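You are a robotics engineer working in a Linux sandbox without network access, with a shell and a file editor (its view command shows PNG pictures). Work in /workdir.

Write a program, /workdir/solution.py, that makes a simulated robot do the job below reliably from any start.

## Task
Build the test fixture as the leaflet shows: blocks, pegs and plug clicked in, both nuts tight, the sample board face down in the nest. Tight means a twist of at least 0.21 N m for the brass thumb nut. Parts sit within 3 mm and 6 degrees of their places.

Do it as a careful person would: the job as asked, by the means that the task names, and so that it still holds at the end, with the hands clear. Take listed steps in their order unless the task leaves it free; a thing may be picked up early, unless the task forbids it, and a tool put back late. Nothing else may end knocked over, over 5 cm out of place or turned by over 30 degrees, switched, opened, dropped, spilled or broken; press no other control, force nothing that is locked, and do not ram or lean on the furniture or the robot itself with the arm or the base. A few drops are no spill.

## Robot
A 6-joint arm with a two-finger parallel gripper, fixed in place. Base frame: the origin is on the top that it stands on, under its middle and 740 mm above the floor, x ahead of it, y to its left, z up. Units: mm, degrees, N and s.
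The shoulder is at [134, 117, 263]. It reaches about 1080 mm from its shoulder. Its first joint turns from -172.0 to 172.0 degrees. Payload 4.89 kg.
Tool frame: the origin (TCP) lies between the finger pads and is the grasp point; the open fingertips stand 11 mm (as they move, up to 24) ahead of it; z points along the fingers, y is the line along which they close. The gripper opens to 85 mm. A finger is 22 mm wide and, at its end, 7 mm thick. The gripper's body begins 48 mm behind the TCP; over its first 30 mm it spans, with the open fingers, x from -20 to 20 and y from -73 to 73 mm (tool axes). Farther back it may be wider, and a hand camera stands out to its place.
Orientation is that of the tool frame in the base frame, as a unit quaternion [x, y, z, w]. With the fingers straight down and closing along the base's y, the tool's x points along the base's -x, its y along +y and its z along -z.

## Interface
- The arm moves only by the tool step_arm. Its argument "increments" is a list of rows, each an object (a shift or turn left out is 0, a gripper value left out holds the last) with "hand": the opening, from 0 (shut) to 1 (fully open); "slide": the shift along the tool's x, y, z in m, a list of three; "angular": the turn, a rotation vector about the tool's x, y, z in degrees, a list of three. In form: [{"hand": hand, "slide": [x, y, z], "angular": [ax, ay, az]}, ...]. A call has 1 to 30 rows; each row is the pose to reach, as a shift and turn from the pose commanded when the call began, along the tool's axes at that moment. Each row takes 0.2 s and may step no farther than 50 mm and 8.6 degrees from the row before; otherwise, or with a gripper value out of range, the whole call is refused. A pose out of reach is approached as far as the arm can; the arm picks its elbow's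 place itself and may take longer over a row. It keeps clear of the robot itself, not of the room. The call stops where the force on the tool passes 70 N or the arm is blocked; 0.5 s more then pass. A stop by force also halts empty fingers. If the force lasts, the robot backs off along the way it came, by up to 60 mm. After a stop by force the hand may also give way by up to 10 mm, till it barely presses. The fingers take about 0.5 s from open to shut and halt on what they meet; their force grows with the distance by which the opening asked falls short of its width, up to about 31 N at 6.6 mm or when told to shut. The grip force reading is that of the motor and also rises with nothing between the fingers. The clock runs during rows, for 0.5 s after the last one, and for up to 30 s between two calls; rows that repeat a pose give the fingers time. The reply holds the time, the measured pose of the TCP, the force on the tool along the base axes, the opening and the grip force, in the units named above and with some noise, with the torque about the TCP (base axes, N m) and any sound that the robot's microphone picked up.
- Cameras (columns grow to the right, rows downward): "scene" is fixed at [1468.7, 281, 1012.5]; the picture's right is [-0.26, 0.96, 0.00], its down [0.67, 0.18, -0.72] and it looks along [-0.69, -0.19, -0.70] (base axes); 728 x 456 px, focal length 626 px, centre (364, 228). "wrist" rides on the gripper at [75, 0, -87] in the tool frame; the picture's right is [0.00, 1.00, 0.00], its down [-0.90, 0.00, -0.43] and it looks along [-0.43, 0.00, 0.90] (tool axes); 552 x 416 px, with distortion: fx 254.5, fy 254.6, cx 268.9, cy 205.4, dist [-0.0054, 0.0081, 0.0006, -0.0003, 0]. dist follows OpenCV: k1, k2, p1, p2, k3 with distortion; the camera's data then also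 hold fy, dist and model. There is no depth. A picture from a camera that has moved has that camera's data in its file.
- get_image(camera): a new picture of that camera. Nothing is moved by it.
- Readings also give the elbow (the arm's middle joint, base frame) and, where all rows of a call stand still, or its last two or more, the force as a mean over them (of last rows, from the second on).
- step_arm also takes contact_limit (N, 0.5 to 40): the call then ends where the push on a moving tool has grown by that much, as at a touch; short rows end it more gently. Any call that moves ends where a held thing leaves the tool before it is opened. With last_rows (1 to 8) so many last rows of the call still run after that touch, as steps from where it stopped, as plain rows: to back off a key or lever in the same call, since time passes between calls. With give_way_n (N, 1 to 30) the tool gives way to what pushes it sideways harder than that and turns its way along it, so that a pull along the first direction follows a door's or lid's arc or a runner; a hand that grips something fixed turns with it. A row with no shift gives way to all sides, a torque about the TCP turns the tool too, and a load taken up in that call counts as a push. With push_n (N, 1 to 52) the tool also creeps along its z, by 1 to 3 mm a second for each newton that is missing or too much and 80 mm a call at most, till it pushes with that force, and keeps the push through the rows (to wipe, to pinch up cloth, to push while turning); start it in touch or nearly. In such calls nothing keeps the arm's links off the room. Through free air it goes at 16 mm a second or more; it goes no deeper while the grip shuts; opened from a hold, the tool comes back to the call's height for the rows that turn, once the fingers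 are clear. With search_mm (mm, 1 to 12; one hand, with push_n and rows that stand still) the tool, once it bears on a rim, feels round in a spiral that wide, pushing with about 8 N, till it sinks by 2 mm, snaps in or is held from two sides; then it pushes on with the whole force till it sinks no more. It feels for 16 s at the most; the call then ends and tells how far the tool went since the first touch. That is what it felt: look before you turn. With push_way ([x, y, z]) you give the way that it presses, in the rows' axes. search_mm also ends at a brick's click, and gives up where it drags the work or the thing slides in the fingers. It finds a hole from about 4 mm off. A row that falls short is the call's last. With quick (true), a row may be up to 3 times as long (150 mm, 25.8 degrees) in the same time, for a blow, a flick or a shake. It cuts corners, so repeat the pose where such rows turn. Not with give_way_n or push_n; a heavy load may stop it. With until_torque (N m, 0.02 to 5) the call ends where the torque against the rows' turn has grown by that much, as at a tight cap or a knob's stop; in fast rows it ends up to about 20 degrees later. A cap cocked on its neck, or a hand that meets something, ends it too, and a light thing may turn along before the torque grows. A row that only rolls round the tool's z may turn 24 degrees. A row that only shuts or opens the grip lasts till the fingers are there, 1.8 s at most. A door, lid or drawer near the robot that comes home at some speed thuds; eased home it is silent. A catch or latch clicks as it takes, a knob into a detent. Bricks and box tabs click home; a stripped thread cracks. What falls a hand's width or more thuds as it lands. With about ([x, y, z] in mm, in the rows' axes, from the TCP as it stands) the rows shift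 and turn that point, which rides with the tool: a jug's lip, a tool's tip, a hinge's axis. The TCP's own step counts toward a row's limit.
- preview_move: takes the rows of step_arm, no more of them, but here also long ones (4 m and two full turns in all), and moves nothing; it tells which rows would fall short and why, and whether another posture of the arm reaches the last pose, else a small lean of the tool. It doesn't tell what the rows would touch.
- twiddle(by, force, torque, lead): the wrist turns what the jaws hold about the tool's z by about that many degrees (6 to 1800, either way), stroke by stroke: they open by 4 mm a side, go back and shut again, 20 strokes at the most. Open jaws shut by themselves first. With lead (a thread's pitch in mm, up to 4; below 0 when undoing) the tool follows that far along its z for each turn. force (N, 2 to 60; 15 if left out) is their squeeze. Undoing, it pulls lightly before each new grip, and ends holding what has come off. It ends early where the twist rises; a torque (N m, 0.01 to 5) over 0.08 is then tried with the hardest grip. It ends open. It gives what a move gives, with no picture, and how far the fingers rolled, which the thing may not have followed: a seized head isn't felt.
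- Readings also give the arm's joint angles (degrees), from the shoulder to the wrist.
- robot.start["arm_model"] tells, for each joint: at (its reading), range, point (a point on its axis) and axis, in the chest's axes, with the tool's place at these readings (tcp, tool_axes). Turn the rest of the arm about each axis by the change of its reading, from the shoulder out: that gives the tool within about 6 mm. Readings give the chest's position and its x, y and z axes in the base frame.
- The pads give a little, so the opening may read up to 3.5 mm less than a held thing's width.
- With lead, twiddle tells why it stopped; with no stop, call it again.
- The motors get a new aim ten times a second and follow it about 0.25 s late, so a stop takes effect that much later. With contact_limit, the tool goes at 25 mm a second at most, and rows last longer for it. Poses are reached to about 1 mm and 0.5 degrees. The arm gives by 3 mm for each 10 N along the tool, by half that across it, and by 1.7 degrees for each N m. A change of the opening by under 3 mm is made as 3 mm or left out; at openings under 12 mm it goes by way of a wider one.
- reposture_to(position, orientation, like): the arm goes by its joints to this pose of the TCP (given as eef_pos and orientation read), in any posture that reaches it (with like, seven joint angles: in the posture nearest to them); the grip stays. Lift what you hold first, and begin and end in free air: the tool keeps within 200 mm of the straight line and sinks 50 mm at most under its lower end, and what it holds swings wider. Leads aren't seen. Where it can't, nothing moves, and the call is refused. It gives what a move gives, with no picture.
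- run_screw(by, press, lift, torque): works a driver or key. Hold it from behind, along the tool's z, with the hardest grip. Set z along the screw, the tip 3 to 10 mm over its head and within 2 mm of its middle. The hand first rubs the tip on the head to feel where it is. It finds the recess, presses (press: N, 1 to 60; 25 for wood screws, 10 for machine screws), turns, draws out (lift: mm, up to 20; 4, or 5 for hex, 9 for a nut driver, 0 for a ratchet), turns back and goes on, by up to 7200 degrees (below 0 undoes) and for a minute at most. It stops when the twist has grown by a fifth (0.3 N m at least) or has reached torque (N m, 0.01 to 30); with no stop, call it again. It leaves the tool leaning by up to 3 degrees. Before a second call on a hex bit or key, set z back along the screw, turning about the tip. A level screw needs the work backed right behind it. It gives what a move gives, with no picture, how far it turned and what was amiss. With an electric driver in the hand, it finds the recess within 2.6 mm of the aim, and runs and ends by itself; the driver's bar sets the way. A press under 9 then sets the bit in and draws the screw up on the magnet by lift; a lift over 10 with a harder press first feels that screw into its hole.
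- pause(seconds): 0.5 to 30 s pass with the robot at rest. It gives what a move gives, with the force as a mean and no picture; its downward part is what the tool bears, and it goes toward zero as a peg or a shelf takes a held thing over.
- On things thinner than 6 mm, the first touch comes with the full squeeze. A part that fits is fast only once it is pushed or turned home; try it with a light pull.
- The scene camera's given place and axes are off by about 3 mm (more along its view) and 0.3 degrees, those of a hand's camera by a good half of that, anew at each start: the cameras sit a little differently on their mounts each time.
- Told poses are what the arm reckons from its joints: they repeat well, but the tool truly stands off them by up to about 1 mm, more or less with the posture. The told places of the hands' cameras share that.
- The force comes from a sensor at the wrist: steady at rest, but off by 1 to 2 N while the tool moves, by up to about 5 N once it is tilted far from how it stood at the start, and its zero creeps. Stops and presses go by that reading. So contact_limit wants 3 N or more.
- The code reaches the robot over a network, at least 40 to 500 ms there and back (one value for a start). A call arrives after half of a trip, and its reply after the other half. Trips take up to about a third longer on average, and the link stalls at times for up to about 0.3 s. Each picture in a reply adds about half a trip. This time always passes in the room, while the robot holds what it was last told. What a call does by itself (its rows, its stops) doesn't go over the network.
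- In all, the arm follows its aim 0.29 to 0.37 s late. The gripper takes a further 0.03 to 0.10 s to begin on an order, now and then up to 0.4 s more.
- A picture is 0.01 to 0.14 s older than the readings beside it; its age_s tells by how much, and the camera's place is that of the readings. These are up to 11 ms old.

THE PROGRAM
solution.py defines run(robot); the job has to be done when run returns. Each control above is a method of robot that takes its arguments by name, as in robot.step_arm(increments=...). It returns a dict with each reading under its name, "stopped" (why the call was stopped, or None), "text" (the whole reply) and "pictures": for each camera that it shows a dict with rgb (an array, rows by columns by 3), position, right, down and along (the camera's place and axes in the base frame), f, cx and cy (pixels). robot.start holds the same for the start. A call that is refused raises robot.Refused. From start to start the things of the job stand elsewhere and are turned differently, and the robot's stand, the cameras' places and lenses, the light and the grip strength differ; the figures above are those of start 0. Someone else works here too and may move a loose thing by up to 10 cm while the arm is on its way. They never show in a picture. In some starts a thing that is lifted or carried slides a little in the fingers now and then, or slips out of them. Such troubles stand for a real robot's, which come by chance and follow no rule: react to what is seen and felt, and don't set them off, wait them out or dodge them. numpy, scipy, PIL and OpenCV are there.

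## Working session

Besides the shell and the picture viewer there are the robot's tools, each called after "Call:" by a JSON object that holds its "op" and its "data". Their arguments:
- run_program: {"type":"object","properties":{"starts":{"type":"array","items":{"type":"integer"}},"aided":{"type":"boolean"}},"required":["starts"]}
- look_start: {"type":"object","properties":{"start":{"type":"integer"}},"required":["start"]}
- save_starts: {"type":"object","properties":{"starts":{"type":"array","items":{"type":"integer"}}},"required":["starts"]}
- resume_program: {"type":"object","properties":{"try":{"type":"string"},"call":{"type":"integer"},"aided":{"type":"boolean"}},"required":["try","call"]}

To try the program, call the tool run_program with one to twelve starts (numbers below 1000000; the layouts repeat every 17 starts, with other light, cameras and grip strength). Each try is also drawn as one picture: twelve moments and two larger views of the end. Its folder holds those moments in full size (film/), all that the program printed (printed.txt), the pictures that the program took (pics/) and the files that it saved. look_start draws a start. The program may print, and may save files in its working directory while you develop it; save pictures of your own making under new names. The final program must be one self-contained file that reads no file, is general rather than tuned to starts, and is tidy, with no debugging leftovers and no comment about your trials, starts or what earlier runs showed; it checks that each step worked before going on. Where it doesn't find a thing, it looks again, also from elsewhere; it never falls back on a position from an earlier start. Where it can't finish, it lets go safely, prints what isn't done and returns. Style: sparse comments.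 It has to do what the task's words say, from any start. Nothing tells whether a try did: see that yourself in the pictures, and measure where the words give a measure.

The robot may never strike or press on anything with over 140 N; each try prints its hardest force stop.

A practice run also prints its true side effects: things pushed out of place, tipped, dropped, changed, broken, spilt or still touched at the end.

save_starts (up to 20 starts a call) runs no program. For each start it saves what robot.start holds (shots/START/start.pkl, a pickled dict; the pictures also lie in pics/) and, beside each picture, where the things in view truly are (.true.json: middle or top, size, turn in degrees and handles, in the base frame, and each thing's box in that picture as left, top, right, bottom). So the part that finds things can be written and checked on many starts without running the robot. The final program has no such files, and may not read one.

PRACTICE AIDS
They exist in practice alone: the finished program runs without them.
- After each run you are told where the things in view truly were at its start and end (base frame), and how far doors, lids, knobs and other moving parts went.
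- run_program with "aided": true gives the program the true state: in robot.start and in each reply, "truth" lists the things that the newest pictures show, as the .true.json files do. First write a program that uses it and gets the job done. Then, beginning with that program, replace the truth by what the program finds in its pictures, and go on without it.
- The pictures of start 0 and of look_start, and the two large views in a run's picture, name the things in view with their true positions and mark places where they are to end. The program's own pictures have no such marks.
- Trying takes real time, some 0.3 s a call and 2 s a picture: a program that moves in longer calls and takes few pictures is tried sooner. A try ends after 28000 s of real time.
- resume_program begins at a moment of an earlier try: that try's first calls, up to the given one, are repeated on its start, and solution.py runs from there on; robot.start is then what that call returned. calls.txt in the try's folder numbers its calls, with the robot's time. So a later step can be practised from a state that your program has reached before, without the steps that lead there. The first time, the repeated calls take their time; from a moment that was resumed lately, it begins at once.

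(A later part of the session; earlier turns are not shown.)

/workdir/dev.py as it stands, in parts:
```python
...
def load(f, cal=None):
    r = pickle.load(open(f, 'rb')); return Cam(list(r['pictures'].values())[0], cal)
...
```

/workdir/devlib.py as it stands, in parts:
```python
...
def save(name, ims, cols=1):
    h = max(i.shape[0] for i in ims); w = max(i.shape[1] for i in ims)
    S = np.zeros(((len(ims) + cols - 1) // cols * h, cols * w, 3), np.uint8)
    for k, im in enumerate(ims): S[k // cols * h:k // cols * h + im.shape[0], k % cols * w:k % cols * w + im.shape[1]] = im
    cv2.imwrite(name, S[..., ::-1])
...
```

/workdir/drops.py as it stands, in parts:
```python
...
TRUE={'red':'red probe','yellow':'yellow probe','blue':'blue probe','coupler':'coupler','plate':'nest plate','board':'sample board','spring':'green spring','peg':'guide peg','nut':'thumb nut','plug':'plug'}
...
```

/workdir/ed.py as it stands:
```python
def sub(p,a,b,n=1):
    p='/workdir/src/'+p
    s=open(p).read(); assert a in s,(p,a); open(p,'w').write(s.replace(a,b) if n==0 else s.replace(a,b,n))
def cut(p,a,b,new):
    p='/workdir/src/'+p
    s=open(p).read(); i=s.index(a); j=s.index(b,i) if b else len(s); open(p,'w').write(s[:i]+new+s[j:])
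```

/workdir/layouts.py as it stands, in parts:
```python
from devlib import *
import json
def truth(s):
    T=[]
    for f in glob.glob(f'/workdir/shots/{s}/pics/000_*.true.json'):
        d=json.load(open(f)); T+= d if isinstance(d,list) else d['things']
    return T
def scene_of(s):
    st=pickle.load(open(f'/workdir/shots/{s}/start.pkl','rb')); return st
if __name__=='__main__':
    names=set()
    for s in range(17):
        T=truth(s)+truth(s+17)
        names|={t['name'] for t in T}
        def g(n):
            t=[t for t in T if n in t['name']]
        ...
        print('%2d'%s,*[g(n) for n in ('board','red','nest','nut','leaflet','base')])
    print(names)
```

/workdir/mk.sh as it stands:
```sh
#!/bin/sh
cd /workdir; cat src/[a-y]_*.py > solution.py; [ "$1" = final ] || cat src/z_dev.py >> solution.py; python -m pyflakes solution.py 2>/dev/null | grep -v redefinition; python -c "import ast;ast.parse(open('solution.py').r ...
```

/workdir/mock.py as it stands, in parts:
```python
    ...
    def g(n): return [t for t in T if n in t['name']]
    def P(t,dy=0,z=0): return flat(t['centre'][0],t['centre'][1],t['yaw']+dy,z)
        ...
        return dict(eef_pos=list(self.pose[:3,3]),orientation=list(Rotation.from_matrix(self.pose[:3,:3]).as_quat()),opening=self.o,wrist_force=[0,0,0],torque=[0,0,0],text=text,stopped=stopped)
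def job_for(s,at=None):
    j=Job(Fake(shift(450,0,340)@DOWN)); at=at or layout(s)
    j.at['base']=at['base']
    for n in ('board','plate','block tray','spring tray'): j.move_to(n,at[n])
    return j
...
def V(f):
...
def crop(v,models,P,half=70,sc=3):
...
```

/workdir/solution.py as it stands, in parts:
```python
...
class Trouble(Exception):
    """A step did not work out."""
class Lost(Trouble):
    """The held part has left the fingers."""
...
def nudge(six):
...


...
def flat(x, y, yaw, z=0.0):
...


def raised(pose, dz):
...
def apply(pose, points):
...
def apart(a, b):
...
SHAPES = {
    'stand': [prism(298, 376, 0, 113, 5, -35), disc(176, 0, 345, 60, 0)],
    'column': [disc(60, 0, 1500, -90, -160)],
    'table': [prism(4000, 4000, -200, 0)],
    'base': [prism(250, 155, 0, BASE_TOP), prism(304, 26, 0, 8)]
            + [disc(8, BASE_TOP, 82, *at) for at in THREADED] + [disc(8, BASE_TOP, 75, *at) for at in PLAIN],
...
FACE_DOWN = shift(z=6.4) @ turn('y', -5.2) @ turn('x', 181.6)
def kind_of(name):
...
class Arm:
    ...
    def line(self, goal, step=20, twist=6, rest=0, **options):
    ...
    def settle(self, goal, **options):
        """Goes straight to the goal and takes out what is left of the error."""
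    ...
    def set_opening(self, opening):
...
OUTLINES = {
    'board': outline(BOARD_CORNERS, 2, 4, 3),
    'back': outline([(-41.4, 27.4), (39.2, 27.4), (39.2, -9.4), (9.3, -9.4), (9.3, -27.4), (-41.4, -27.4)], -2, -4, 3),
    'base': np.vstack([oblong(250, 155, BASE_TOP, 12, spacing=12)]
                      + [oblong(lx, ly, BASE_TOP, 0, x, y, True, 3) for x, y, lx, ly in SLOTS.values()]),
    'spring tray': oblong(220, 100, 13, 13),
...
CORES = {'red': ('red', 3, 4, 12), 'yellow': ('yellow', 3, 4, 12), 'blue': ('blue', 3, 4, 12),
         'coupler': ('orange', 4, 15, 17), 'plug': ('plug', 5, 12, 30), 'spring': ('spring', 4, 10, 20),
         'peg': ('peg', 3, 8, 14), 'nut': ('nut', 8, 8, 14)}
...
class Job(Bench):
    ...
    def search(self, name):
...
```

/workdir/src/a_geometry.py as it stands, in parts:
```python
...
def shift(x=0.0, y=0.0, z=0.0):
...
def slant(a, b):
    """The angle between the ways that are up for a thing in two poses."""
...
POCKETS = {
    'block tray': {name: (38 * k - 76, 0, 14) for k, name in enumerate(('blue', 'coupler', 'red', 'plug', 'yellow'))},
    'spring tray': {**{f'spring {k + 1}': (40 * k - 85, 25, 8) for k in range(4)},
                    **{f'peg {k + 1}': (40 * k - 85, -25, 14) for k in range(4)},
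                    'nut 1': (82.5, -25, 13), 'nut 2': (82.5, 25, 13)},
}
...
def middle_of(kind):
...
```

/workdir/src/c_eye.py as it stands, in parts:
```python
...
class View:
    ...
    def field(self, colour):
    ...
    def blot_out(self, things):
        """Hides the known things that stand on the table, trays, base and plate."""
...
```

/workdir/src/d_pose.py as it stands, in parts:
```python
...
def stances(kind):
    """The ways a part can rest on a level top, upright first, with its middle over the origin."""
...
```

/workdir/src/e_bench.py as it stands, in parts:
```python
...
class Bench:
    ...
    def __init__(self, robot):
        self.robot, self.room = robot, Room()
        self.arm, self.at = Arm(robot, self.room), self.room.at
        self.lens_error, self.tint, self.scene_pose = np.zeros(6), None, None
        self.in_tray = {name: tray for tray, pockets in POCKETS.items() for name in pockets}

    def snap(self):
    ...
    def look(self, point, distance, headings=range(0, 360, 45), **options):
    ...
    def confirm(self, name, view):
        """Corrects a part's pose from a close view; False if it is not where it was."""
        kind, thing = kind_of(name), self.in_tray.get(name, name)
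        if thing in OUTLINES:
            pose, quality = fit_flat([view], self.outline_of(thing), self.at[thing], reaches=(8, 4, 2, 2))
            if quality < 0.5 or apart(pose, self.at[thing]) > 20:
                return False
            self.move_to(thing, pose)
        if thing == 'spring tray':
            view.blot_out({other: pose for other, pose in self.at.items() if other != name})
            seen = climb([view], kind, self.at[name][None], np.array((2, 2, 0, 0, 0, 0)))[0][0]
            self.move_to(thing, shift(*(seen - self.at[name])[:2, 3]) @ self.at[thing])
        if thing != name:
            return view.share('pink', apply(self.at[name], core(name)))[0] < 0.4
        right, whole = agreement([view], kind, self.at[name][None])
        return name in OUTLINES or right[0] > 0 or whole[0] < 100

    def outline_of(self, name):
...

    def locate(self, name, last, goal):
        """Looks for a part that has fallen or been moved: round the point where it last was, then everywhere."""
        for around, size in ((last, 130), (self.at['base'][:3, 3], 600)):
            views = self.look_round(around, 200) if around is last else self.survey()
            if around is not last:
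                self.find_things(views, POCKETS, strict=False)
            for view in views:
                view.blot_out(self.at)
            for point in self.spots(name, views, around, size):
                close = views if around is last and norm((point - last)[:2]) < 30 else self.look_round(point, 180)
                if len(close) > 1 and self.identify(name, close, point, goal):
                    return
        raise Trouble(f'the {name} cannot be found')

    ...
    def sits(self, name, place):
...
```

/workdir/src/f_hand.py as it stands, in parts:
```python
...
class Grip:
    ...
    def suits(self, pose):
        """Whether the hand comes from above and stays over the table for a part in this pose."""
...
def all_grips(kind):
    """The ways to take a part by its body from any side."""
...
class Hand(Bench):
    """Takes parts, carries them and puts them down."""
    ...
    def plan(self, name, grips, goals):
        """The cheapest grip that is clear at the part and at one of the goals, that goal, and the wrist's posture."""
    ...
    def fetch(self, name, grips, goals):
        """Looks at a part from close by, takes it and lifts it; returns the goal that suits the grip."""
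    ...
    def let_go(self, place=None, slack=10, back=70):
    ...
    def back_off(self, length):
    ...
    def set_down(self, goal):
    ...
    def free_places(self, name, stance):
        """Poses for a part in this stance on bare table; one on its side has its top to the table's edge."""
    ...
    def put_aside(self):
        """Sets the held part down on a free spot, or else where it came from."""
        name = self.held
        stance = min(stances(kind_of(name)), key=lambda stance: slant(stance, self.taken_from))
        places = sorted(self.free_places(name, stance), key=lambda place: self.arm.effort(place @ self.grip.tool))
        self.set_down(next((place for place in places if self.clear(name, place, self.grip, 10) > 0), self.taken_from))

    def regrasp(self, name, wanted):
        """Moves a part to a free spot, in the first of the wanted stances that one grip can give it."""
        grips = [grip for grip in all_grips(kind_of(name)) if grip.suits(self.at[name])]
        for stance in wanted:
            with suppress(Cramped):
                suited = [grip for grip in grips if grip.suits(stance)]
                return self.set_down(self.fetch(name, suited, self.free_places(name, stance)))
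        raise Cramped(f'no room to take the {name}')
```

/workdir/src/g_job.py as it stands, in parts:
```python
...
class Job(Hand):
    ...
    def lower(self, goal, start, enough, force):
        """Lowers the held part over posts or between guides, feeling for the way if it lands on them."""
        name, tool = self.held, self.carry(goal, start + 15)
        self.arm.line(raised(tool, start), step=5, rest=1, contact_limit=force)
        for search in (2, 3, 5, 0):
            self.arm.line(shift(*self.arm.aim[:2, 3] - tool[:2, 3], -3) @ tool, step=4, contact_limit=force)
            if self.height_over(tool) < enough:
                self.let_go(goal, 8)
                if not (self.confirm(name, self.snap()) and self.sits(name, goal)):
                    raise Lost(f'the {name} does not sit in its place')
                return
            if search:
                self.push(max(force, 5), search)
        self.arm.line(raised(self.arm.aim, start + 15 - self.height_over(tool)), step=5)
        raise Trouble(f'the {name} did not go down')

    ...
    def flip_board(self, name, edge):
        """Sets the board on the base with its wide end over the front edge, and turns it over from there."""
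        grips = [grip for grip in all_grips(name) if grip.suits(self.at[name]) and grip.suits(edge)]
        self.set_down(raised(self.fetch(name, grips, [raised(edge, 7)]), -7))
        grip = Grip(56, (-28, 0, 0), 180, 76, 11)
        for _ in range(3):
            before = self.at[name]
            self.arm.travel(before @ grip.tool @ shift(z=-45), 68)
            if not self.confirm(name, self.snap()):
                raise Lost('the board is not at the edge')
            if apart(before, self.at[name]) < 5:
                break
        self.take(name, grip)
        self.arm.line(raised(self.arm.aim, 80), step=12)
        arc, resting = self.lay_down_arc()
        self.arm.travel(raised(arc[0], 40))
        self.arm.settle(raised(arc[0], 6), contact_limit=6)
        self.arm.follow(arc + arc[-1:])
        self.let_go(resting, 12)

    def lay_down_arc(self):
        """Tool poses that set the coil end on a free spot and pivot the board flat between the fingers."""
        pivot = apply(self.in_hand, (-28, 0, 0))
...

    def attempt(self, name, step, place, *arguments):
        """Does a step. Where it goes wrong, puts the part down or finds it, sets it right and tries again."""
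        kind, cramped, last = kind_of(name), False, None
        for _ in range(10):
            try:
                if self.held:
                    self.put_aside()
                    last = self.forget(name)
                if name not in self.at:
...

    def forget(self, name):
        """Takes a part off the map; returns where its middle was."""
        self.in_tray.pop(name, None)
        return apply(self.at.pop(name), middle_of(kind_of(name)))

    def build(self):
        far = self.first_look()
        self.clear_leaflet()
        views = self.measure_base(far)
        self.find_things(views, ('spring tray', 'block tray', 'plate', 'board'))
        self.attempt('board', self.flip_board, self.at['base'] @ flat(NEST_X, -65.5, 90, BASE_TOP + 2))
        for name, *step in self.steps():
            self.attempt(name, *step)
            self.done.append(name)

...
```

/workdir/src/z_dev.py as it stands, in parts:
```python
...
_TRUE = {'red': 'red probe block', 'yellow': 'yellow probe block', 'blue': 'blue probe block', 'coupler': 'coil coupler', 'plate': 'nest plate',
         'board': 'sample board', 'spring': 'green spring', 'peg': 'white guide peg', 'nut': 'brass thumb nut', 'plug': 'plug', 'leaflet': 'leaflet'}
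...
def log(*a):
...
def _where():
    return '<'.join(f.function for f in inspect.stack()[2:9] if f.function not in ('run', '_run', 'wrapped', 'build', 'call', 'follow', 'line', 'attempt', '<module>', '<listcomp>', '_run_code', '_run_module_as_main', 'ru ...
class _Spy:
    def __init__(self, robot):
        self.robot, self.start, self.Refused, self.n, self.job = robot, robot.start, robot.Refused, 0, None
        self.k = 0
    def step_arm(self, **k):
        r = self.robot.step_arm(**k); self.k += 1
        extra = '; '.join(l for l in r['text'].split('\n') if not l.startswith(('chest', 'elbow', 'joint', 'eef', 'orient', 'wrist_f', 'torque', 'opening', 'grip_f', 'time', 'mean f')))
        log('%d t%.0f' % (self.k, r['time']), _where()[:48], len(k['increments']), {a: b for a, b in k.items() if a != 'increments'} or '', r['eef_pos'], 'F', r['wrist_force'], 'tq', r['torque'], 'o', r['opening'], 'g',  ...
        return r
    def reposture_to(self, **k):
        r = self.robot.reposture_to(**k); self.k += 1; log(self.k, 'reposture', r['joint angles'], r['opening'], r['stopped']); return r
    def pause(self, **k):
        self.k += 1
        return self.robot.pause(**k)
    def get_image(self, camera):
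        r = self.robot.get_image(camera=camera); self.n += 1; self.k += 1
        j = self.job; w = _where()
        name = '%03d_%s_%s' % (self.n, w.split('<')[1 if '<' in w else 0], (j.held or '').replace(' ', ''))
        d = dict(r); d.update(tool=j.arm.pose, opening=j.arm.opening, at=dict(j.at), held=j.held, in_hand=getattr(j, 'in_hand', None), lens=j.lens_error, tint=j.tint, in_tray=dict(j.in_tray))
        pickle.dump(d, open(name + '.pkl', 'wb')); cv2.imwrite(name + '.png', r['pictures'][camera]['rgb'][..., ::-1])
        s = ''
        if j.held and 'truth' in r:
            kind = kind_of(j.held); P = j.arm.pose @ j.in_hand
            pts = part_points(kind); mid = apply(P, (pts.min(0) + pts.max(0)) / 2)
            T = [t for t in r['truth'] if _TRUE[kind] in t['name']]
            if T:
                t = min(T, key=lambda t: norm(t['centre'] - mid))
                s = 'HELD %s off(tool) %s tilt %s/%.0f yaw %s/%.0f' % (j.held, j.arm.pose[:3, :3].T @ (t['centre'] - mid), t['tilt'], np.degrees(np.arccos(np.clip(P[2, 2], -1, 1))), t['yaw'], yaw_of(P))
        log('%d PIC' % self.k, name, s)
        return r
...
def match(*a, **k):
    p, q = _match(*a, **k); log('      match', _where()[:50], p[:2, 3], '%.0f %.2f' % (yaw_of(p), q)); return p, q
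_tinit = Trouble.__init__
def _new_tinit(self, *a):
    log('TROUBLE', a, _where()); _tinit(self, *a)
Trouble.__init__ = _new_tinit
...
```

```bash
cd /workdir && python - <<'E'
from ed import *
sub('g_job.py',"        self.arm.line(raised(tool, start), step=5, rest=1, contact_limit=force)\n","        if not self.arm.line(raised(tool, start), step=5, contact_limit=max(force, 6)):\n            self.arm.settle(raised(tool, start))\n")
sub('g_job.py',"""        self.let_go(resting, 12)
""","""        self.let_go(resting, 12)
        if not self.confirm(name, self.look(resting[:3, 3], 190)):
            raise Lost('the board does not lie face down')
""")
cut('g_job.py',"    def attempt(self","    def build(self",'''    def attempt(self, name, step, place, *arguments, cramped=0):
        """Does a step; where it goes wrong, the part is put down or found, set right and taken again."""
        wanted = [FACE_DOWN] if name == 'board' else stances(kind_of(name))
        for _ in range(12):
            try:
                if self.held:
                    self.put_aside()
                if name not in self.at:
                    self.locate(name, place)
                ready = not cramped and slant(self.at[name], wanted[0]) < 1
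                if step in (self.thread_on, self.lay_in_nest) and self.sits(name, place):
                    return
                if ready and step in (None, self.flip_board):
                    return
                if cramped > 1 and step:
                    self.make_room(name)
                elif ready or step == self.flip_board and self.at[name][2, 2] > -0.3:
                    return step(name, place, *arguments)
                else:
                    self.regrasp(name, wanted)
                cramped = 0
            except Cramped:
                cramped += 1
            except Trouble as trouble:
                self.recover(name, trouble)
        raise Trouble(f'the {name} could not be fitted')

    def recover(self, name, trouble):
        if self.held and isinstance(trouble, Lost):
            self.at[name] = raised(self.arm.pose @ self.in_hand, 10 - (self.arm.pose @ self.in_hand)[2, 3])
            self.held = self.arm.load = None
        if not self.held:
            if name in self.at:
                self.forget(name)
            if self.arm.aim[2, 3] < 110:
                self.back_off(50)

    def make_room(self, name):
        """Stands the nearest loose part aside, or else has the part looked at again."""
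        near = [other for other in self.at if kind_of(other) in CORES and other not in (name, *self.done)
                and apart(self.at[other], self.at[name]) < 55]
        if near:
            other = min(near, key=lambda other: apart(self.at[other], self.at[name]))
            self.attempt(other, None, self.at[other], cramped=1)
        self.forget(name)

''')
sub('f_hand.py',"""self.taken_from))

""","""self.taken_from))
        self.forget(name)

""")
sub('f_hand.py',"""                return self.set_down(self.fetch(name, suited, self.free_places(name, stance)))
""","""                self.set_down(self.fetch(name, suited, self.free_places(name, stance)))
                return self.forget(name)
""")
sub('e_bench.py',"""    def locate(self, name, last, goal):
        \"\"\"Looks for a part that has fallen or been moved: round the point where it last was, then everywhere.\"\"\"
""","""    def forget(self, name):
        \"\"\"Takes a part off the map, so that it is looked for anew.\"\"\"
        self.in_tray.pop(name, None)
        self.last_seen[name] = apply(self.at.pop(name), middle_of(kind_of(name)))

    def locate(self, name, goal):
        \"\"\"Looks for a part that has fallen or been moved: round the point where it last was, then everywhere.\"\"\"
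        last = self.last_seen[name]
""")
sub('e_bench.py',"        self.in_tray = {","        self.last_seen = {}\n        self.in_tray = {")
sub('e_bench.py',"        return name in OUTLINES or right[0] > 0 or whole[0] < 100\n","        return right[0] >= -0.4 * whole[0]\n")
sub('z_dev.py',"_tinit = Trouble.__init__",'''_agree = agreement
def agreement(views, kind, poses):
    r = _agree(views, kind, poses)
    if len(poses) == 1: log('      agree', _where()[:40], kind, '%.2f of %.0f' % (r[0][0] / max(r[1][0], 1), r[1][0]))
    return r
_near = pose_near
def pose_near(views, kind, point, *a):
    t0 = _time.time(); P, q = _near(views, kind, point, *a); m = apply(P, middle_of(kind))
    T = [t for t in _Spy.truth if _TRUE[kind] in t['name']]; t = min(T, key=lambda t: norm(t['centre'] - m)) if T else None
    log('POSE', kind, len(views), 'q%.2f' % q, m.round(), 'tilt %.0f' % slant(P, np.eye(4)), t and 'err %s true tilt %s' % ((m - t['centre']).round(1), t['tilt']), '%.0fs' % (_time.time() - t0))
    return P, q
_plan = Hand.plan
def _new_plan(self, name, grips, goals):
    t0 = _time.time(); g, goal, tk = _plan(self, name, grips, goals); dn = lambda p: np.degrees(np.arccos(np.clip(-(p @ g.tool)[2, 2], -1, 1)))
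    log('      plan', name, len(grips), 'w%.0f cost %.1f lean %.0f->%.0f' % (g.width, g.cost, dn(self.at[name]), dn(goal)), 'goal tilt %.0f' % slant(goal, np.eye(4)), 'tucked' * tk, '%.1fs' % (_time.time() - t0))
    return g, goal, tk
Hand.plan = _new_plan
DROP = 0.0
_fetch = Hand.fetch
def _new_fetch(self, name, grips, goals):
    goal = _fetch(self, name, grips, goals)
    if not hasattr(self, 'rng'): self.rng = np.random.default_rng(int(abs(self.robot.start['pictures']['scene']['position'][0] * 1000))); self.dropped = set()
    if name not in self.dropped and self.rng.random() < (DROP.get(kind_of(name), 0) if isinstance(DROP, dict) else DROP):
        self.dropped.add(name); log('FORCED DROP', name)
        self.arm.line(raised(self.arm.aim, -self.rng.uniform(15, 35)) @ nudge([*self.rng.uniform(-3, 3, 2), 0, *self.rng.uniform(-7, 7, 3)]), rest=1)
        self.arm.set_opening(self.arm.opening + 5); raise Lost('forced')
    return goal
Hand.fetch = _new_fetch
_carry = Hand.carry
def _new_carry(self, *a):
    r = _carry(self, *a)
    if 'truth' in self.robot.start: self.snap()
    return r
Hand.carry = _new_carry
_tinit = Trouble.__init__''')
sub('z_dev.py',"        s = ''\n","        s = ''; _Spy.truth = r.get('truth', []) + _Spy.truth[:40] * (w.count('look_round') > 0)\n")
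sub('z_dev.py',"class _Spy:\n","class _Spy:\n    truth = []\n")
sub('z_dev.py',"        if j.held and 'truth' in r:","        if j.held and 'truth' in r and camera == 'wrist':")
sub('z_dev.py',"'attempt', ","'attempt', '_new_fetch', '_new_carry', '_new_plan', ")
sub('z_dev.py',"    log('TROUBLE', a, _where())","    log('TROUBLE', type(self).__name__, a, _where())")
E
cat > held.py <<'E'
import sys,re,glob,numpy as np
for d in sys.argv[1:]:
    L=open(d+'/log.txt').read().split('\n'); out=[]; last=''
    for i,l in enumerate(L):
        m=re.search(r'PIC (\d+)_(\w+?)_\w* HELD ([\w ]+) off\(tool\) \[(.*)\] tilt (\S+)/(\S+) yaw',l)
        if re.match(r'\d+ t\d',l): last=l
        if m:
            o=np.array(m.group(4).split(),float); t=abs(float(m.group(5))-float(m.group(6)))
            if np.abs(o).max()>2.5 or t>3: out.append('held %s %s %s tilt %s/%s'%(m.group(1),m.group(3),o.round(1),m.group(5),m.group(6)))
        if l.startswith('TROUBLE') and 'forced' not in l:
            p=last.split(); out.append(l[8:90]+' @'+' '.join(p[:2])+' '+(re.search(r'stopped in row \d+',last) or [''])[0]+' '+(re.search(r'heard.*',last) or [''])[0][:40])
        if l.startswith(('POSE','FORCED')): out.append(l)
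        if l.startswith('      plan') and ('lean 0->0' not in l) and 'board' not in l: out.append(l.strip())
        if l.startswith('Traceback'): out+=[x for x in L[i:] if x][-4:]
    print(d[5:]); print('   '+'\n   '.join(out))
E
./mk.sh; echo "DROP = 0.35" >> solution.py; sed -i "s/^def job_for(s,at=None):/def job_for(s,at=None):/" mock.py; python - <<'E'
from mock import *
# offline: can a fallen part be stood up?
rng=np.random.default_rng(1)
for s,name in ((0,'red'),(1,'spring 1'),(3,'peg 2'),(5,'coupler'),(8,'plug'),(2,'nut 1')):
    j=job_for(s); kind=kind_of(name); tray=j.in_tray.pop(name); S=stances(kind); P=j.at[name]
    j.at[name]=flat(*P[:2,3],rng.uniform(0,360),SHAPES[tray][0][3])@S[1]; t=time.time()
    grips=[g for g in all_grips(kind) if g.suits(j.at[name])]
    for k,st in enumerate(S):
        try:
            su=[g for g in grips if g.suits(st)]; g,goal,tk=j.plan(name,su,j.free_places(name,st)); dn=lambda p:np.degrees(np.arccos(-(p@g.tool)[2,2]))
            print(s,name,'stance',k,len(su),'cost %.1f lean %.0f->%.0f'%(g.cost,dn(j.at[name]),dn(goal)),tk,apply(inv(j.at['base']),goal[:3,3]).round(),'%.1fs'%(time.time()-t)); break
        except Cramped: print(s,name,'stance',k,len(su),'cramped %.1fs'%(time.time()-t))
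E
```

```text
0 red stance 0 136 cost 2.0 lean 30->60 True [  90. -140.    8.] 1.8s
1 spring 1 stance 0 203 cost 1.0 lean 40->50 False [-180. -140.    0.] 2.2s
3 peg 2 stance 0 136 cost 0.0 lean 30->60 False [  90. -140.    8.] 1.7s
5 coupler stance 0 139 cost 3.0 lean 30->60 False [  90. -140.    8.] 1.5s
8 plug stance 0 168 cost -3.0 lean 30->60 False [-180. -140.    8.] 0.7s
2 nut 1 stance 0 205 cost -3.0 lean 30->60 False [  90. -140.    0.] 1.1s
```

Call:
{"op": "run_program", "data": {"starts": [0,1,3,5], "aided": true}}

```text
start 0: the program ran to its end; ended at 1545 s after 569 calls; force stops 0; side effects: fx guide0 on the floor; picture: runs/026_start0/film.png
truly, at the start (base frame, mm): nest plate middle [645.0, 337.0, 16.0], turned 25.0 degrees; green spring middle [683.0, 158.0, 19.0], turned 41.0 degrees; green spring middle [713.0, 184.0, 19.0], turned 41.0 degrees; green spring middle [743.0, 210.0, 19.0], turned 41.0 degrees; green spring middle [774.0, 236.0, 19.0], turned 41.0 degrees; sample board middle [284.0, -3.0, 19.0], turned -61.0 degrees; red probe block middle [318.0, -185.0, 23.0], turned 43.0 degrees; yellow probe block middle [374.0, -134.0, 23.0], turned 43.0 degrees; blue probe block middle [262.0, -236.0, 23.0], turned 43.0 degrees; coil coupler middle [290.0, -211.0, 19.0], turned 43.0 degrees; brass thumb nut middle [842.0, 229.0, 21.0], turned 41.0 degrees; brass thumb nut middle [810.0, 267.0, 21.0], turned 41.0 degrees; white guide peg middle [715.0, 120.0, 18.0], turned 41.0 degrees; white guide peg middle [745.0, 146.0, 18.0], turned 41.0 degrees; white guide peg middle [776.0, 172.0, 18.0], turned 41.0 degrees; white guide peg middle [806.0, 198.0, 18.0], turned 41.0 degrees
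truly, at the end (base frame, mm): nest plate middle [453.0, 70.0, 72.0], turned 45.0 degrees; green spring middle [545.0, 92.0, 45.0], turned -142.0 degrees; sample board middle [554.0, -13.0, 5.0], turned 164.0 degrees; red probe block middle [432.0, 50.0, 43.0], turned 45.0 degrees; yellow probe block middle [444.0, 62.0, 43.0], turned 45.0 degrees; blue probe block middle [456.0, 74.0, 43.0], turned 45.0 degrees; brass thumb nut middle [431.0, -21.0, 73.0], turned 16.0 degrees; brass thumb nut middle [474.0, 163.0, 73.0], turned -27.0 degrees; white guide peg middle [649.0, 68.0, 12.0], turned 15.0 degrees; white guide peg middle [776.0, 172.0, 18.0], turned 41.0 degrees; white guide peg middle [806.0, 198.0, 18.0], turned 41.0 degrees; coding plug middle [346.0, -159.0, 27.0], turned 43.0 degrees; spring holder middle [763.0, 194.0, 7.0], turned 41.0 degrees; sample rest middle [284.0, -3.0, 7.0], turned 29.0 degrees; probe block holder middle [318.0, -185.0, 7.0], turned 43.0 degrees; leaflet middle [306.0, 357.0, 133.0], turned 39.0 degrees
Stopped: the peg 1 could not be fitted.
Not fitted: plug, peg 1, peg 2, peg 3, peg 4, board

start 1: the program ran to its end; ended at 1035 s after 365 calls; force stops 0; side effects: none; picture: runs/026_start1/film.png
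truly, at the start (base frame, mm): nest plate middle [286.0, -156.0, 16.0], turned 87.0 degrees; green spring middle [441.0, -330.0, 19.0], turned 92.0 degrees; green spring middle [440.0, -290.0, 19.0], turned 92.0 degrees; green spring middle [439.0, -250.0, 19.0], turned 92.0 degrees; green spring middle [438.0, -210.0, 19.0], turned 92.0 degrees; sample board middle [262.0, -733.0, 19.0], turned 4.0 degrees; red probe block middle [390.0, -760.0, 23.0], turned 113.0 degrees; yellow probe block middle [360.0, -690.0, 23.0], turned 113.0 degrees; blue probe block middle [420.0, -830.0, 23.0], turned 113.0 degrees; coil coupler middle [405.0, -795.0, 19.0], turned 113.0 degrees; brass thumb nut middle [486.0, -161.0, 21.0], turned 92.0 degrees; brass thumb nut middle [436.0, -163.0, 21.0], turned 92.0 degrees; white guide peg middle [491.0, -328.0, 18.0], turned 92.0 degrees; white guide peg middle [490.0, -288.0, 18.0], turned 92.0 degrees; white guide peg middle [489.0, -248.0, 18.0], turned 92.0 degrees; white guide peg middle [488.0, -208.0, 18.0], turned 92.0 degrees
truly, at the end (base frame, mm): nest plate middle [286.0, -156.0, 16.0], turned 87.0 degrees; green spring middle [441.0, -330.0, 19.0], turned 92.0 degrees; green spring middle [440.0, -290.0, 19.0], turned 92.0 degrees; green spring middle [439.0, -250.0, 19.0], turned 92.0 degrees; green spring middle [438.0, -210.0, 19.0], turned 92.0 degrees; sample board middle [462.0, -517.0, 5.0], turned -30.0 degrees; red probe block middle [320.0, -509.0, 43.0], turned -90.0 degrees; yellow probe block middle [443.0, -652.0, 6.0], turned 38.0 degrees; blue probe block middle [420.0, -830.0, 23.0], turned 113.0 degrees; coil coupler middle [406.0, -795.0, 19.0], turned 114.0 degrees; brass thumb nut middle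 [486.0, -161.0, 21.0], turned 92.0 degrees; brass thumb nut middle [436.0, -163.0, 21.0], turned 92.0 degrees; white guide peg middle [491.0, -328.0, 18.0], turned 92.0 degrees; white guide peg middle [490.0, -288.0, 18.0], turned 92.0 degrees; white guide peg middle [489.0, -248.0, 18.0], turned 92.0 degrees; white guide peg middle [488.0, -208.0, 18.0], turned 92.0 degrees
Stopped: the yellow could not be fitted.
Not fitted: blue, coupler, plug, yellow, spring 1, spring 2, spring 3, spring 4, peg 1, peg 2, peg 3, peg 4, nut 1, nut 2, plate, board

start 3: the program ran to its end; ended at 1595 s after 649 calls; force stops 0; side effects: none; picture: runs/026_start3/film.png
truly, at the start (base frame, mm): nest plate middle [621.0, 417.0, 16.0], turned 65.0 degrees; green spring middle [715.0, 164.0, 19.0], turned 61.0 degrees; green spring middle [734.0, 199.0, 19.0], turned 61.0 degrees; green spring middle [754.0, 234.0, 19.0], turned 61.0 degrees; green spring middle [773.0, 269.0, 19.0], turned 61.0 degrees; sample board middle [271.0, -117.0, 19.0], turned -23.0 degrees; red probe block middle [363.0, -210.0, 23.0], turned 46.0 degrees; yellow probe block middle [416.0, -156.0, 23.0], turned 46.0 degrees; blue probe block middle [310.0, -265.0, 23.0], turned 46.0 degrees; coil coupler middle [337.0, -238.0, 19.0], turned 46.0 degrees; brass thumb nut middle [840.0, 285.0, 21.0], turned 61.0 degrees; brass thumb nut middle [796.0, 310.0, 21.0], turned 61.0 degrees; white guide peg middle [758.0, 140.0, 18.0], turned 61.0 degrees; white guide peg middle [778.0, 175.0, 18.0], turned 61.0 degrees; white guide peg middle [797.0, 210.0, 18.0], turned 61.0 degrees; white guide peg middle [817.0, 244.0, 18.0], turned 61.0 degrees
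truly, at the end (base frame, mm): nest plate middle [452.0, 70.0, 72.0], turned 45.0 degrees; green spring middle [361.0, 49.0, 45.0], turned 35.0 degrees; green spring middle [474.0, 162.0, 45.0], turned 115.0 degrees; sample board middle [553.0, -10.0, 5.0], turned 164.0 degrees; red probe block middle [432.0, 50.0, 43.0], turned 45.0 degrees; yellow probe block middle [444.0, 62.0, 43.0], turned 46.0 degrees; blue probe block middle [456.0, 74.0, 43.0], turned 45.0 degrees; brass thumb nut middle [431.0, -21.0, 73.0], turned 40.0 degrees; brass thumb nut middle [474.0, 163.0, 73.0], turned 36.0 degrees; white guide peg middle [406.0, 75.0, 71.0], turned 45.0 degrees; white guide peg middle [456.0, 24.0, 71.0], turned -134.0 degrees; white guide peg middle [460.0, 105.0, 71.0], turned 135.0 degrees; white guide peg middle [817.0, 244.0, 18.0], turned 61.0 degrees; coding plug middle [390.0, -183.0, 27.0], turned 46.0 degrees; leaflet middle [294.0, 334.0, 133.0], turned 46.0 degrees
Stopped: the peg 4 could not be fitted.
Not fitted: plug, peg 4, board

start 5: the program ran to its end; ended at 2036 s after 829 calls; force stops 0; side effects: fx key on the floor; picture: runs/026_start5/film.png
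truly, at the start (base frame, mm): nest plate middle [654.0, 379.0, 16.0], turned 73.0 degrees; green spring middle [662.0, 114.0, 19.0], turned 43.0 degrees; green spring middle [691.0, 141.0, 19.0], turned 43.0 degrees; green spring middle [720.0, 169.0, 19.0], turned 43.0 degrees; green spring middle [749.0, 196.0, 19.0], turned 43.0 degrees; sample board middle [227.0, -99.0, 19.0], turned -40.0 degrees; red probe block middle [437.0, -157.0, 23.0], turned 39.0 degrees; yellow probe block middle [496.0, -109.0, 23.0], turned 39.0 degrees; blue probe block middle [378.0, -205.0, 23.0], turned 39.0 degrees; coil coupler middle [407.0, -181.0, 19.0], turned 39.0 degrees; brass thumb nut middle [818.0, 191.0, 21.0], turned 43.0 degrees; brass thumb nut middle [784.0, 228.0, 21.0], turned 43.0 degrees; white guide peg middle [696.0, 77.0, 18.0], turned 43.0 degrees; white guide peg middle [725.0, 105.0, 18.0], turned 43.0 degrees; white guide peg middle [754.0, 132.0, 18.0], turned 43.0 degrees; white guide peg middle [783.0, 159.0, 18.0], turned 43.0 degrees
truly, at the end (base frame, mm): nest plate middle [452.0, 70.0, 72.0], turned 45.0 degrees; green spring middle [360.0, 49.0, 45.0], turned 45.0 degrees; green spring middle [545.0, 92.0, 45.0], turned 45.0 degrees; green spring middle [474.0, 163.0, 45.0], turned 48.0 degrees; sample board middle [596.0, 30.0, 5.0], turned 163.0 degrees; red probe block middle [432.0, 50.0, 43.0], turned 45.0 degrees; yellow probe block middle [444.0, 62.0, 43.0], turned 45.0 degrees; blue probe block middle [456.0, 74.0, 43.0], turned 45.0 degrees; brass thumb nut middle [431.0, -21.0, 73.0], turned 20.0 degrees; brass thumb nut middle [474.0, 163.0, 73.0], turned 171.0 degrees; white guide peg middle [406.0, 74.0, 71.0], turned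 -45.0 degrees; white guide peg middle [456.0, 24.0, 71.0], turned -45.0 degrees; white guide peg middle [460.0, 105.0, 71.0], turned -45.0 degrees; white guide peg middle [499.0, 66.0, 71.0], turned -45.0 degrees; coding plug middle [412.0, -981.0, -723.0], turned 117.0 degrees; leaflet middle [274.0, 328.0, 133.0], turned 60.0 degrees
Stopped: the plug could not be fitted.
Not fitted: plug, board
```

```bash
cd /workdir && python held.py runs/026_* | cut -c1-150 | awk '{k=$0; sub(/@.*/,"",k); if(k!=p) print; p=k}' | head -170
```

```text
026_start0
   FORCED DROP spring 2
   POSE spring 3 q0.51 [725. 166.  22.] tilt 115 err [-1.   0.   2.3] true tilt 90 3s
   Cramped ('no room to take the spring 2',) plan<fetch<regrasp @123 t329  
   Cramped ('no room to take the spring 2',) regrasp @123 t329  
   Cramped ('no room to take the spring 2',) plan<fetch<regrasp @123 t329  
   Cramped ('no room to take the spring 2',) regrasp @123 t329  
   POSE peg 3 q0.67 [648.  68.  12.] tilt 0 err [-0.9  0.4  0. ] true tilt 0 3s
   POSE spring 3 q0.41 [726. 166.  22.] tilt 73 err [-0.2 -0.3  1.8] true tilt 90 3s
   plan spring 2 491 w15 cost -2.0 lean 14->60 goal tilt 0  2.6s
   held 035 spring 2 [-1.1 -0.6  1.1] tilt 17/0
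   Trouble ('no place to look from',) look<look_round<locate @166 t465  
   POSE spring 3 q0.98 [ 248. -117.   11.] tilt 0 err [-0.1  0.8  0. ] true tilt 0 3s
   plan spring 2 84 w16 cost 16.0 lean 16->16 goal tilt 0  0.2s
   FORCED DROP spring 3
   POSE spring 3 q0.41 [753. 206.  20.] tilt 90 err [-0.9 -0.2  0.5] true tilt 90 3s
   plan spring 3 203 w15 cost -1.0 lean 30->60 goal tilt 0  0.7s
   held 047 spring 3 [-0.5 -1.1  0.1] tilt 179/0
   Trouble ('no place to look from',) look<look_round<locate @220 t619  
   POSE spring 3 q0.97 [ 245. -121.   11.] tilt 0 err [ -0.2   1.1 -27. ] true tilt 179 3s
   plan spring 3 84 w16 cost 16.0 lean 16->16 goal tilt 0  0.2s
   held 052 spring 3 [ 0.4  0.3 -0.6] tilt 180/0
   FORCED DROP spring 4
   POSE spring 3 q0.59 [773. 239.  20.] tilt 116 None 4s
   Cramped ('no room to take the spring 4',) plan<fetch<regrasp @260 t727  
   Cramped ('no room to take the spring 4',) regrasp @260 t727  
   Cramped ('no room to take the spring 4',) plan<fetch<regrasp @260 t727  
   Cramped ('no room to take the spring 4',) regrasp @260 t727  
   plan nut 2 2844 w28 cost -5.0 lean 20->20 goal tilt 0  1.2s
   FORCED DROP nut 2
   POSE nut 3 q0.68 [808. 266.  25.] tilt 29 None 7s
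   plan nut 2 2519 w28 cost -5.0 lean 19->10 goal tilt 0  1.2s
   POSE nut 3 q0.98 [616.  68.   8.] tilt 0 None 6s
   POSE spring 3 q0.55 [773. 240.  20.] tilt 63 None 3s
   plan spring 4 611 w15 cost -1.0 lean 11->60 goal tilt 0  2.6s
   POSE spring 3 q0.97 [ 478. -101.   11.] tilt 0 None 3s
   FORCED DROP peg 1
   POSE peg 3 q0.05 [572.  23.  13.] tilt 4 err [-76.9 -44.8   0.9] true tilt 0 3s
   POSE peg 3 q0.83 [535.  17.   1.] tilt 37 err [-114.   -50.9  -11.4] true tilt 0 3s
   Cramped ('no room to take the peg 1',) plan<fetch<regrasp @545 t1453  
   Cramped ('no room to take the peg 1',) regrasp @545 t1453  
   Cramped ('no room to take the peg 1',) plan<fetch<regrasp @545 t1453  
   Cramped ('no room to take the peg 1',) regrasp @545 t1453  
   POSE peg 3 q0.89 [535.  17.   2.] tilt 59 err [-113.7  -50.8   -9.5] true tilt 0 3s
   Cramped ('no room to take the peg 1',) plan<fetch<regrasp @552 t1482  
   Cramped ('no room to take the peg 1',) regrasp @552 t1482  
   Cramped ('no room to take the peg 1',) plan<fetch<regrasp @552 t1482  
   Cramped ('no room to take the peg 1',) regrasp @552 t1482  
   POSE peg 3 q0.88 [536.  18.   2.] tilt 59 err [-113.3  -50.    -9.6] true tilt 0 3s
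   Cramped ('no room to take the peg 1',) plan<fetch<regrasp @559 t1509  
   Cramped ('no room to take the peg 1',) regrasp @559 t1509  
   Cramped ('no room to take the peg 1',) plan<fetch<regrasp @559 t1509  
   Cramped ('no room to take the peg 1',) regrasp @559 t1509  
   POSE peg 3 q0.89 [536.  18.   3.] tilt 59 err [-113.3  -49.9   -8.7] true tilt 0 3s
   Cramped ('no room to take the peg 1',) plan<fetch<regrasp @566 t1537  
   Cramped ('no room to take the peg 1',) regrasp @566 t1537  
   Cramped ('no room to take the peg 1',) plan<fetch<regrasp @566 t1537  
   Cramped ('no room to take the peg 1',) regrasp @566 t1537  
   Trouble ('the peg 1 could not be fitted',)  @566 t1537  
026_start1
   FORCED DROP red
   POSE red 3 q0.83 [ 396. -774.   26.] tilt 10 err [-0.9  2.4  1.3] true tilt 60 8s
   plan red 1193 w44 cost -5.0 lean 20->10 goal tilt 0  0.6s
   held 016 red [-2.7 -0.2  2.1] tilt 70/0
   POSE red 3 q0.61 [ 462. -646.    6.] tilt 90 err [-0.8  1.4  0. ] true tilt 90 8s
   Cramped ('no room to take the red',) plan<fetch<regrasp @76 t210  
   POSE red 3 q0.64 [ 460. -641.    6.] tilt 90 err [-0.7  1.4  0. ] true tilt 90 8s
   plan red 20 w44 cost 3.0 lean 30->60 goal tilt 0  0.3s
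   POSE red 3 q0.67 [ 459. -401.   17.] tilt 0 err [0.4 1.  0. ] true tilt 0 8s
   FORCED DROP yellow
   POSE yellow 3 q0.71 [ 383. -691.   22.] tilt 71 err [-0.1  0.9  2.1] true tilt 90 8s
   plan yellow 247 w44 cost -5.0 lean 11->60 goal tilt 0  0.2s
   held 040 yellow [1.3 0.  2.2] tilt 19/0
   Trouble ('no free way',) travel<look<look_round<locate @166 t465  
   POSE yellow 3 q0.61 [ 445. -741.    6.] tilt 46 err [0.1 0.8 0.4] true tilt 90 8s
   plan yellow 119 w44 cost -2.0 lean 4->50 goal tilt 0  1.0s
   held 045 yellow [ 1.1 -0.4  0.8] tilt 44/0
   POSE yellow 3 q0.77 [ 451. -406.   10.] tilt 50 err [-0.3  0.3  3.6] true tilt 90 8s
   plan yellow 190 w44 cost -5.0 lean 3->50 goal tilt 0  0.2s
   held 050 yellow [ 0.5 -0.6  3.8] tilt 41/0
   POSE yellow 3 q0.83 [ 456. -651.    8.] tilt 59 err [-0.3  0.4  1.8] true tilt 90 8s
   plan yellow 118 w44 cost -3.0 lean 9->50 goal tilt 0  0.8s
   held 055 yellow [-0.8  0.2  2.2] tilt 31/0
   POSE yellow 3 q0.76 [ 448. -649.    8.] tilt 69 err [0.3 0.6 1.6] true tilt 90 9s
   plan yellow 91 w44 cost -3.0 lean 9->60 goal tilt 0  0.2s
   held 060 yellow [1.1 0.6 1.7] tilt 21/0
   POSE yellow 3 q0.77 [ 450. -665.    7.] tilt 76 err [0.6 0.4 0.6] true tilt 90 8s
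   plan yellow 45 w44 cost -1.0 lean 16->60 goal tilt 0  0.1s
   held 065 yellow [1.3 0.5 0.8] tilt 14/0
   Trouble ('no free way',) travel<look<look_round<locate @266 t757  
   POSE yellow 3 q0.56 [ 445. -651.    6.] tilt 53 err [ 0.9  0.8 -0.4] true tilt 90 8s
   plan yellow 65 w44 cost -1.0 lean 4->50 goal tilt 0  0.2s
   held 070 yellow [ 0.2  0.1 -0.1] tilt 37/0
   POSE yellow 3 q0.82 [ 460. -743.    8.] tilt 59 err [-0.1  0.8  1.9] true tilt 90 7s
   plan yellow 132 w44 cost -5.0 lean 2->60 goal tilt 0  0.2s
   held 075 yellow [-0.3  0.1  2.1] tilt 31/0
   Trouble ('no free way',) travel<look<look_round<locate @305 t871  
   POSE yellow 3 q0.54 [ 449. -648.    6.] tilt 54 err [ 0.9  0.6 -0.4] true tilt 90 9s
   plan yellow 65 w44 cost -1.0 lean 5->50 goal tilt 0  0.1s
   held 080 yellow [ 0.4  0.4 -0.2] tilt 36/0
   POSE yellow 3 q0.83 [ 459. -741.    7.] tilt 60 err [-0.6  0.5  1.4] true tilt 90 7s
   plan yellow 96 w44 cost -3.0 lean 2->60 goal tilt 0  0.2s
   held 085 yellow [-0.2  0.4  2.1] tilt 30/0
   Trouble ('no free way',) travel<look<look_round<locate @345 t983  
   POSE yellow 3 q0.56 [ 449. -738.    6.] tilt 75 err [-0.3  0.9  0.5] true tilt 90 8s
   plan yellow 48 w44 cost -2.0 lean 15->60 goal tilt 0  0.2s
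   held 090 yellow [ 0.2 -0.1  0.9] tilt 15/0
   Trouble ('the yellow could not be fitted',)  @363 t1032  
026_start3
   held 009 board [-0.8 -0.4  1.8] tilt 4/0
   Lost ('it left the fingers',) flip_board @41 t100 stopped in row 6 
   POSE board 3 q0.61 [505.  21.  39.] tilt 0 err [ 0.9 -1.   0.2] true tilt 0 8s
   FORCED DROP board
   POSE board 3 q0.67 [577. -29.   5.] tilt 0 err [0.8 0.1 0.2] true tilt 0 7s
   FORCED DROP spring 1
   POSE spring 3 q0.75 [730. 182.  20.] tilt 90 err [1.  1.4 0.5] true tilt 90 4s
   Cramped ('no room to take the spring 1',) plan<fetch<regrasp @169 t414  
   POSE spring 3 q0.98 [ 479. -100.    8.] tilt 90 err [0.4 0.4 0.5] true tilt 90 3s
   plan spring 1 14 w15 cost -1.0 lean 30->60 goal tilt 0  0.2s
   POSE spring 3 q0.98 [650.  70.  11.] tilt 0 err [0.5 0.5 0. ] true tilt 0 3s
   FORCED DROP spring 3
   POSE spring 3 q0.71 [765. 221.  20.] tilt 90 err [1.2 1.  0.5] true tilt 90 3s
   plan spring 3 203 w15 cost -1.0 lean 30->60 goal tilt 0  1.8s
   POSE spring 3 q0.98 [651.  70.  11.] tilt 0 err [ 1.5 -0.1  0. ] true tilt 0 3s
   FORCED DROP spring 4
   POSE spring 3 q0.80 [808. 277.  24.] tilt 0 err [1.1 0.6 0. ] true tilt 180 3s
   held 076 spring 4 [ 1.2 -0.9 -0.8] tilt 180/0
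   FORCED DROP plate
   POSE plate 3 q0.83 [618. 414.  16.] tilt 0 err [ 2.4 -0.7  0. ] true tilt 0 12s
   FORCED DROP nut 1
   POSE nut 3 q0.71 [846. 298.  24.] tilt 27 err [1.4 0.3 2.9] true tilt 0 7s
   plan nut 1 2532 w28 cost -5.0 lean 17->10 goal tilt 0  1.2s
   held 090 nut 1 [ 0.5 -0.3  3. ] tilt 27/0
   POSE nut 3 q0.98 [643. 247.   8.] tilt 0 err [ 0.8  0.3 -0.5] true tilt 0 5s
   FORCED DROP nut 2
   POSE nut 3 q0.64 [798. 312.  25.] tilt 32 err [ 0.3 -0.6  4.5] true tilt 0 5s
   plan nut 2 2480 w28 cost -5.0 lean 22->10 goal tilt 0  0.7s
   held 101 nut 2 [ 2.5 -0.7  5.2] tilt 32/0
   POSE nut 3 q0.98 [644. 251.   8.] tilt 0 err [ 0.9 -0.1 -0.5] true tilt 0 5s
   Lost ('it left the fingers',) fetch<click_in @581 t1388 stopped in row 7 
   POSE peg 3 q0.24 [819. 245.  17.] tilt 1 err [ 1.5  0.7 -0.9] true tilt 0 4s
   POSE peg 3 q-0.30 [795. 112. -10.] tilt 2 err [ -21.7 -131.8  -28.1] true tilt 0 4s
   POSE peg 3 q-0.46 [779. 113.  11.] tilt 178 err [ -38.3 -130.6   -6.7] true tilt 0 4s
   POSE peg 3 q0.84 [538.  20.   3.] tilt 56 err [ 81.8  -3.6 -68. ] true tilt 1 4s
   Cramped ('no room to take the peg 4',) plan<fetch<regrasp @614 t1493  
   Cramped ('no room to take the peg 4',) regrasp @614 t1493  
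   Cramped ('no room to take the peg 4',) plan<fetch<regrasp @614 t1493  
   Cramped ('no room to take the peg 4',) regrasp @614 t1493  
   POSE peg 3 q0.91 [539.  20.   3.] tilt 60 err [ 83.   -3.8 -68.1] true tilt 1 3s
   Cramped ('no room to take the peg 4',) plan<fetch<regrasp @621 t1519  
   Cramped ('no room to take the peg 4',) regrasp @621 t1519  
   Cramped ('no room to take the peg 4',) plan<fetch<regrasp @621 t1519  
   Cramped ('no room to take the peg 4',) regrasp @621 t1519  
   POSE peg 3 q0.91 [539.  20.   3.] tilt 60 err [ 82.9  -3.5 -68.1] true tilt 1 3s
   Cramped ('no room to take the peg 4',) plan<fetch<regrasp @628 t1544  
   Cramped ('no room to take the peg 4',) regrasp @628 t1544  
   Cramped ('no room to take the peg 4',) plan<fetch<regrasp @628 t1544  
   Cramped ('no room to take the peg 4',) regrasp @628 t1544  
   POSE peg 3 q0.88 [536.  18.   2.] tilt 51 err [ 80.1  -5.9 -68.9] true tilt 1 3s
   Cramped ('no room to take the peg 4',) plan<fetch<regrasp @635 t1568  
   Cramped ('no room to take the peg 4',) regrasp @635 t1568  
   Cramped ('no room to take the peg 4',) plan<fetch<regrasp @635 t1568  
   Cramped ('no room to take the peg 4',) regrasp @635 t1568  
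   Trouble ('the peg 4 could not be fitted',)  @635 t1568  
026_start5
   FORCED DROP board
   Trouble ('no place to look from',) look<look_round<locate @33 t92  
   POSE board 3 q0.71 [230. -94.  19.] tilt 0 err [-1.1  1.5  0.2] true tilt 0 9s
   FORCED DROP spring 4
   POSE spring 3 q0.61 [753. 207.  20.] tilt 90 err [-0.6  0.3  0.5] true tilt 90 4s
```

```bash
cd /workdir && cat > mkcases.py <<'E'
from mock import *
from drops import TRUE
import re
# POSE lines in logs -> cases with the views that came just before
out=[]; seen=[]
for d in sorted(g for p in sys.argv[1:] for g in glob.glob(p)):
    pics=[]; name=None
    for l in open(d+'/log.txt'):
        m=re.match(r'\d+ PIC (\S+)',l)
        if m: pics.append(d+'/'+m.group(1)+'.pkl')
        m=re.match(r'POSE (\w+) (\d) q\S+ \[(.*?)\]',l)
        if m:
            kind=m.group(1); fs=pics[-int(m.group(2)):]; p=np.array(m.group(3).split(),float)
            R=[pickle.load(open(f,'rb')) for f in fs]; T=[t for r in R for t in r.get('truth',[]) if TRUE[kind] in t['name']]
            if not T: continue
            t=min(T,key=lambda t:norm(t['centre']-p))
            if norm(t['centre']-p)>15 or any(s==(d,kind,t['centre'],t['tilt']) for s in seen): continue
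            seen.append((d,kind,t['centre'],t['tilt']))
            at=R[0]['at']; miss=[n for n in list(POCKETS['block tray'])+list(POCKETS['spring tray'])+['plate','board'] if n not in at and kind_of(n)==kind]
            out.append(dict(run=d,name=miss[0] if miss else kind,files=fs,true=t,origin=shift(*p)))
pickle.dump(out,open('cases2.pkl','wb')); print(len(out))
E
python mkcases.py 'runs/026_*' && cat > t14.py <<'E'
from mock import *
C=pickle.load(open('cases2.pkl','rb')); ims=[]
for k in map(int,sys.argv[1:]):
    c=C[k]; kind=kind_of(c['name']); t=c['true']
    for f in c['files']:
        v=V(f); v.blot_out(v.r['at']); ims.append(crop(v,[],t['centre'],40,2).copy()); cv2.putText(ims[-1],'%d t%d'%(k,t['tilt']),(2,12),0,.45,(255,0,0),1)
        v.rgb=np.stack([v.field(LOOKS[kind][0])*255,v.field('black')*255,v.free*90],-1).astype(np.uint8); ims.append(crop(v,[],t['centre'],40,2).copy())
save('v/a.png',ims,12)
if len(sys.argv)<2: pass
E
python - <<'E'
import pickle
print([(k,c['run'][14:],c['name'],c['true']['tilt']) for k,c in enumerate(pickle.load(open('/workdir/cases2.pkl','rb')))])
E
```

```text
46
[(0, '0', 'spring 2', 90), (1, '0', 'peg 2', 0), (2, '0', 'spring 2', 0), (3, '0', 'spring 3', 90), (4, '1', 'red', 60), (5, '1', 'red', 90), (6, '1', 'red', 90), (7, '1', 'red', 0), (8, '1', 'yellow', 90), (9, '1', 'yellow', 90), (10, '1', 'yellow', 90), (11, '1', 'yellow', 90), (12, '1', 'yellow', 90), (13, '1', 'yellow', 90), (14, '1', 'yellow', 90), (15, '1', 'yellow', 90), (16, '1', 'yellow', 90), (17, '1', 'yellow', 90), (18, '1', 'yellow', 90), (19, '3', 'board', 0), (20, '3', 'board', 0), (21, '3', 'spring 1', 90), (22, '3', 'spring 1', 90), (23, '3', 'spring 1', 0), (24, '3', 'spring 3', 90), (25, '3', 'spring 3', 0), (26, '3', 'spring 4', 180), (27, '3', 'plate',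 0), (28, '3', 'nut 1', 0), (29, '3', 'nut 1', 0), (30, '3', 'nut 2', 0), (31, '3', 'nut 2', 0), (32, '3', 'peg 4', 0), (33, '5', 'board', 0), (34, '5', 'spring 4', 90), (35, '5', 'spring 4', 0), (36, '5', 'nut 2', 180), (37, '5', 'nut 2', 180), (38, '5', 'nut 2', 180), (39, '5', 'nut 2', 90), (40, '5', 'nut 2', 0), (41, '5', 'peg 2', 90), (42, '5', 'peg 2', 0), (43, '5', 'peg 3', 90), (44, '5', 'peg 3', 90), (45, '5', 'peg 3', 0)]
```

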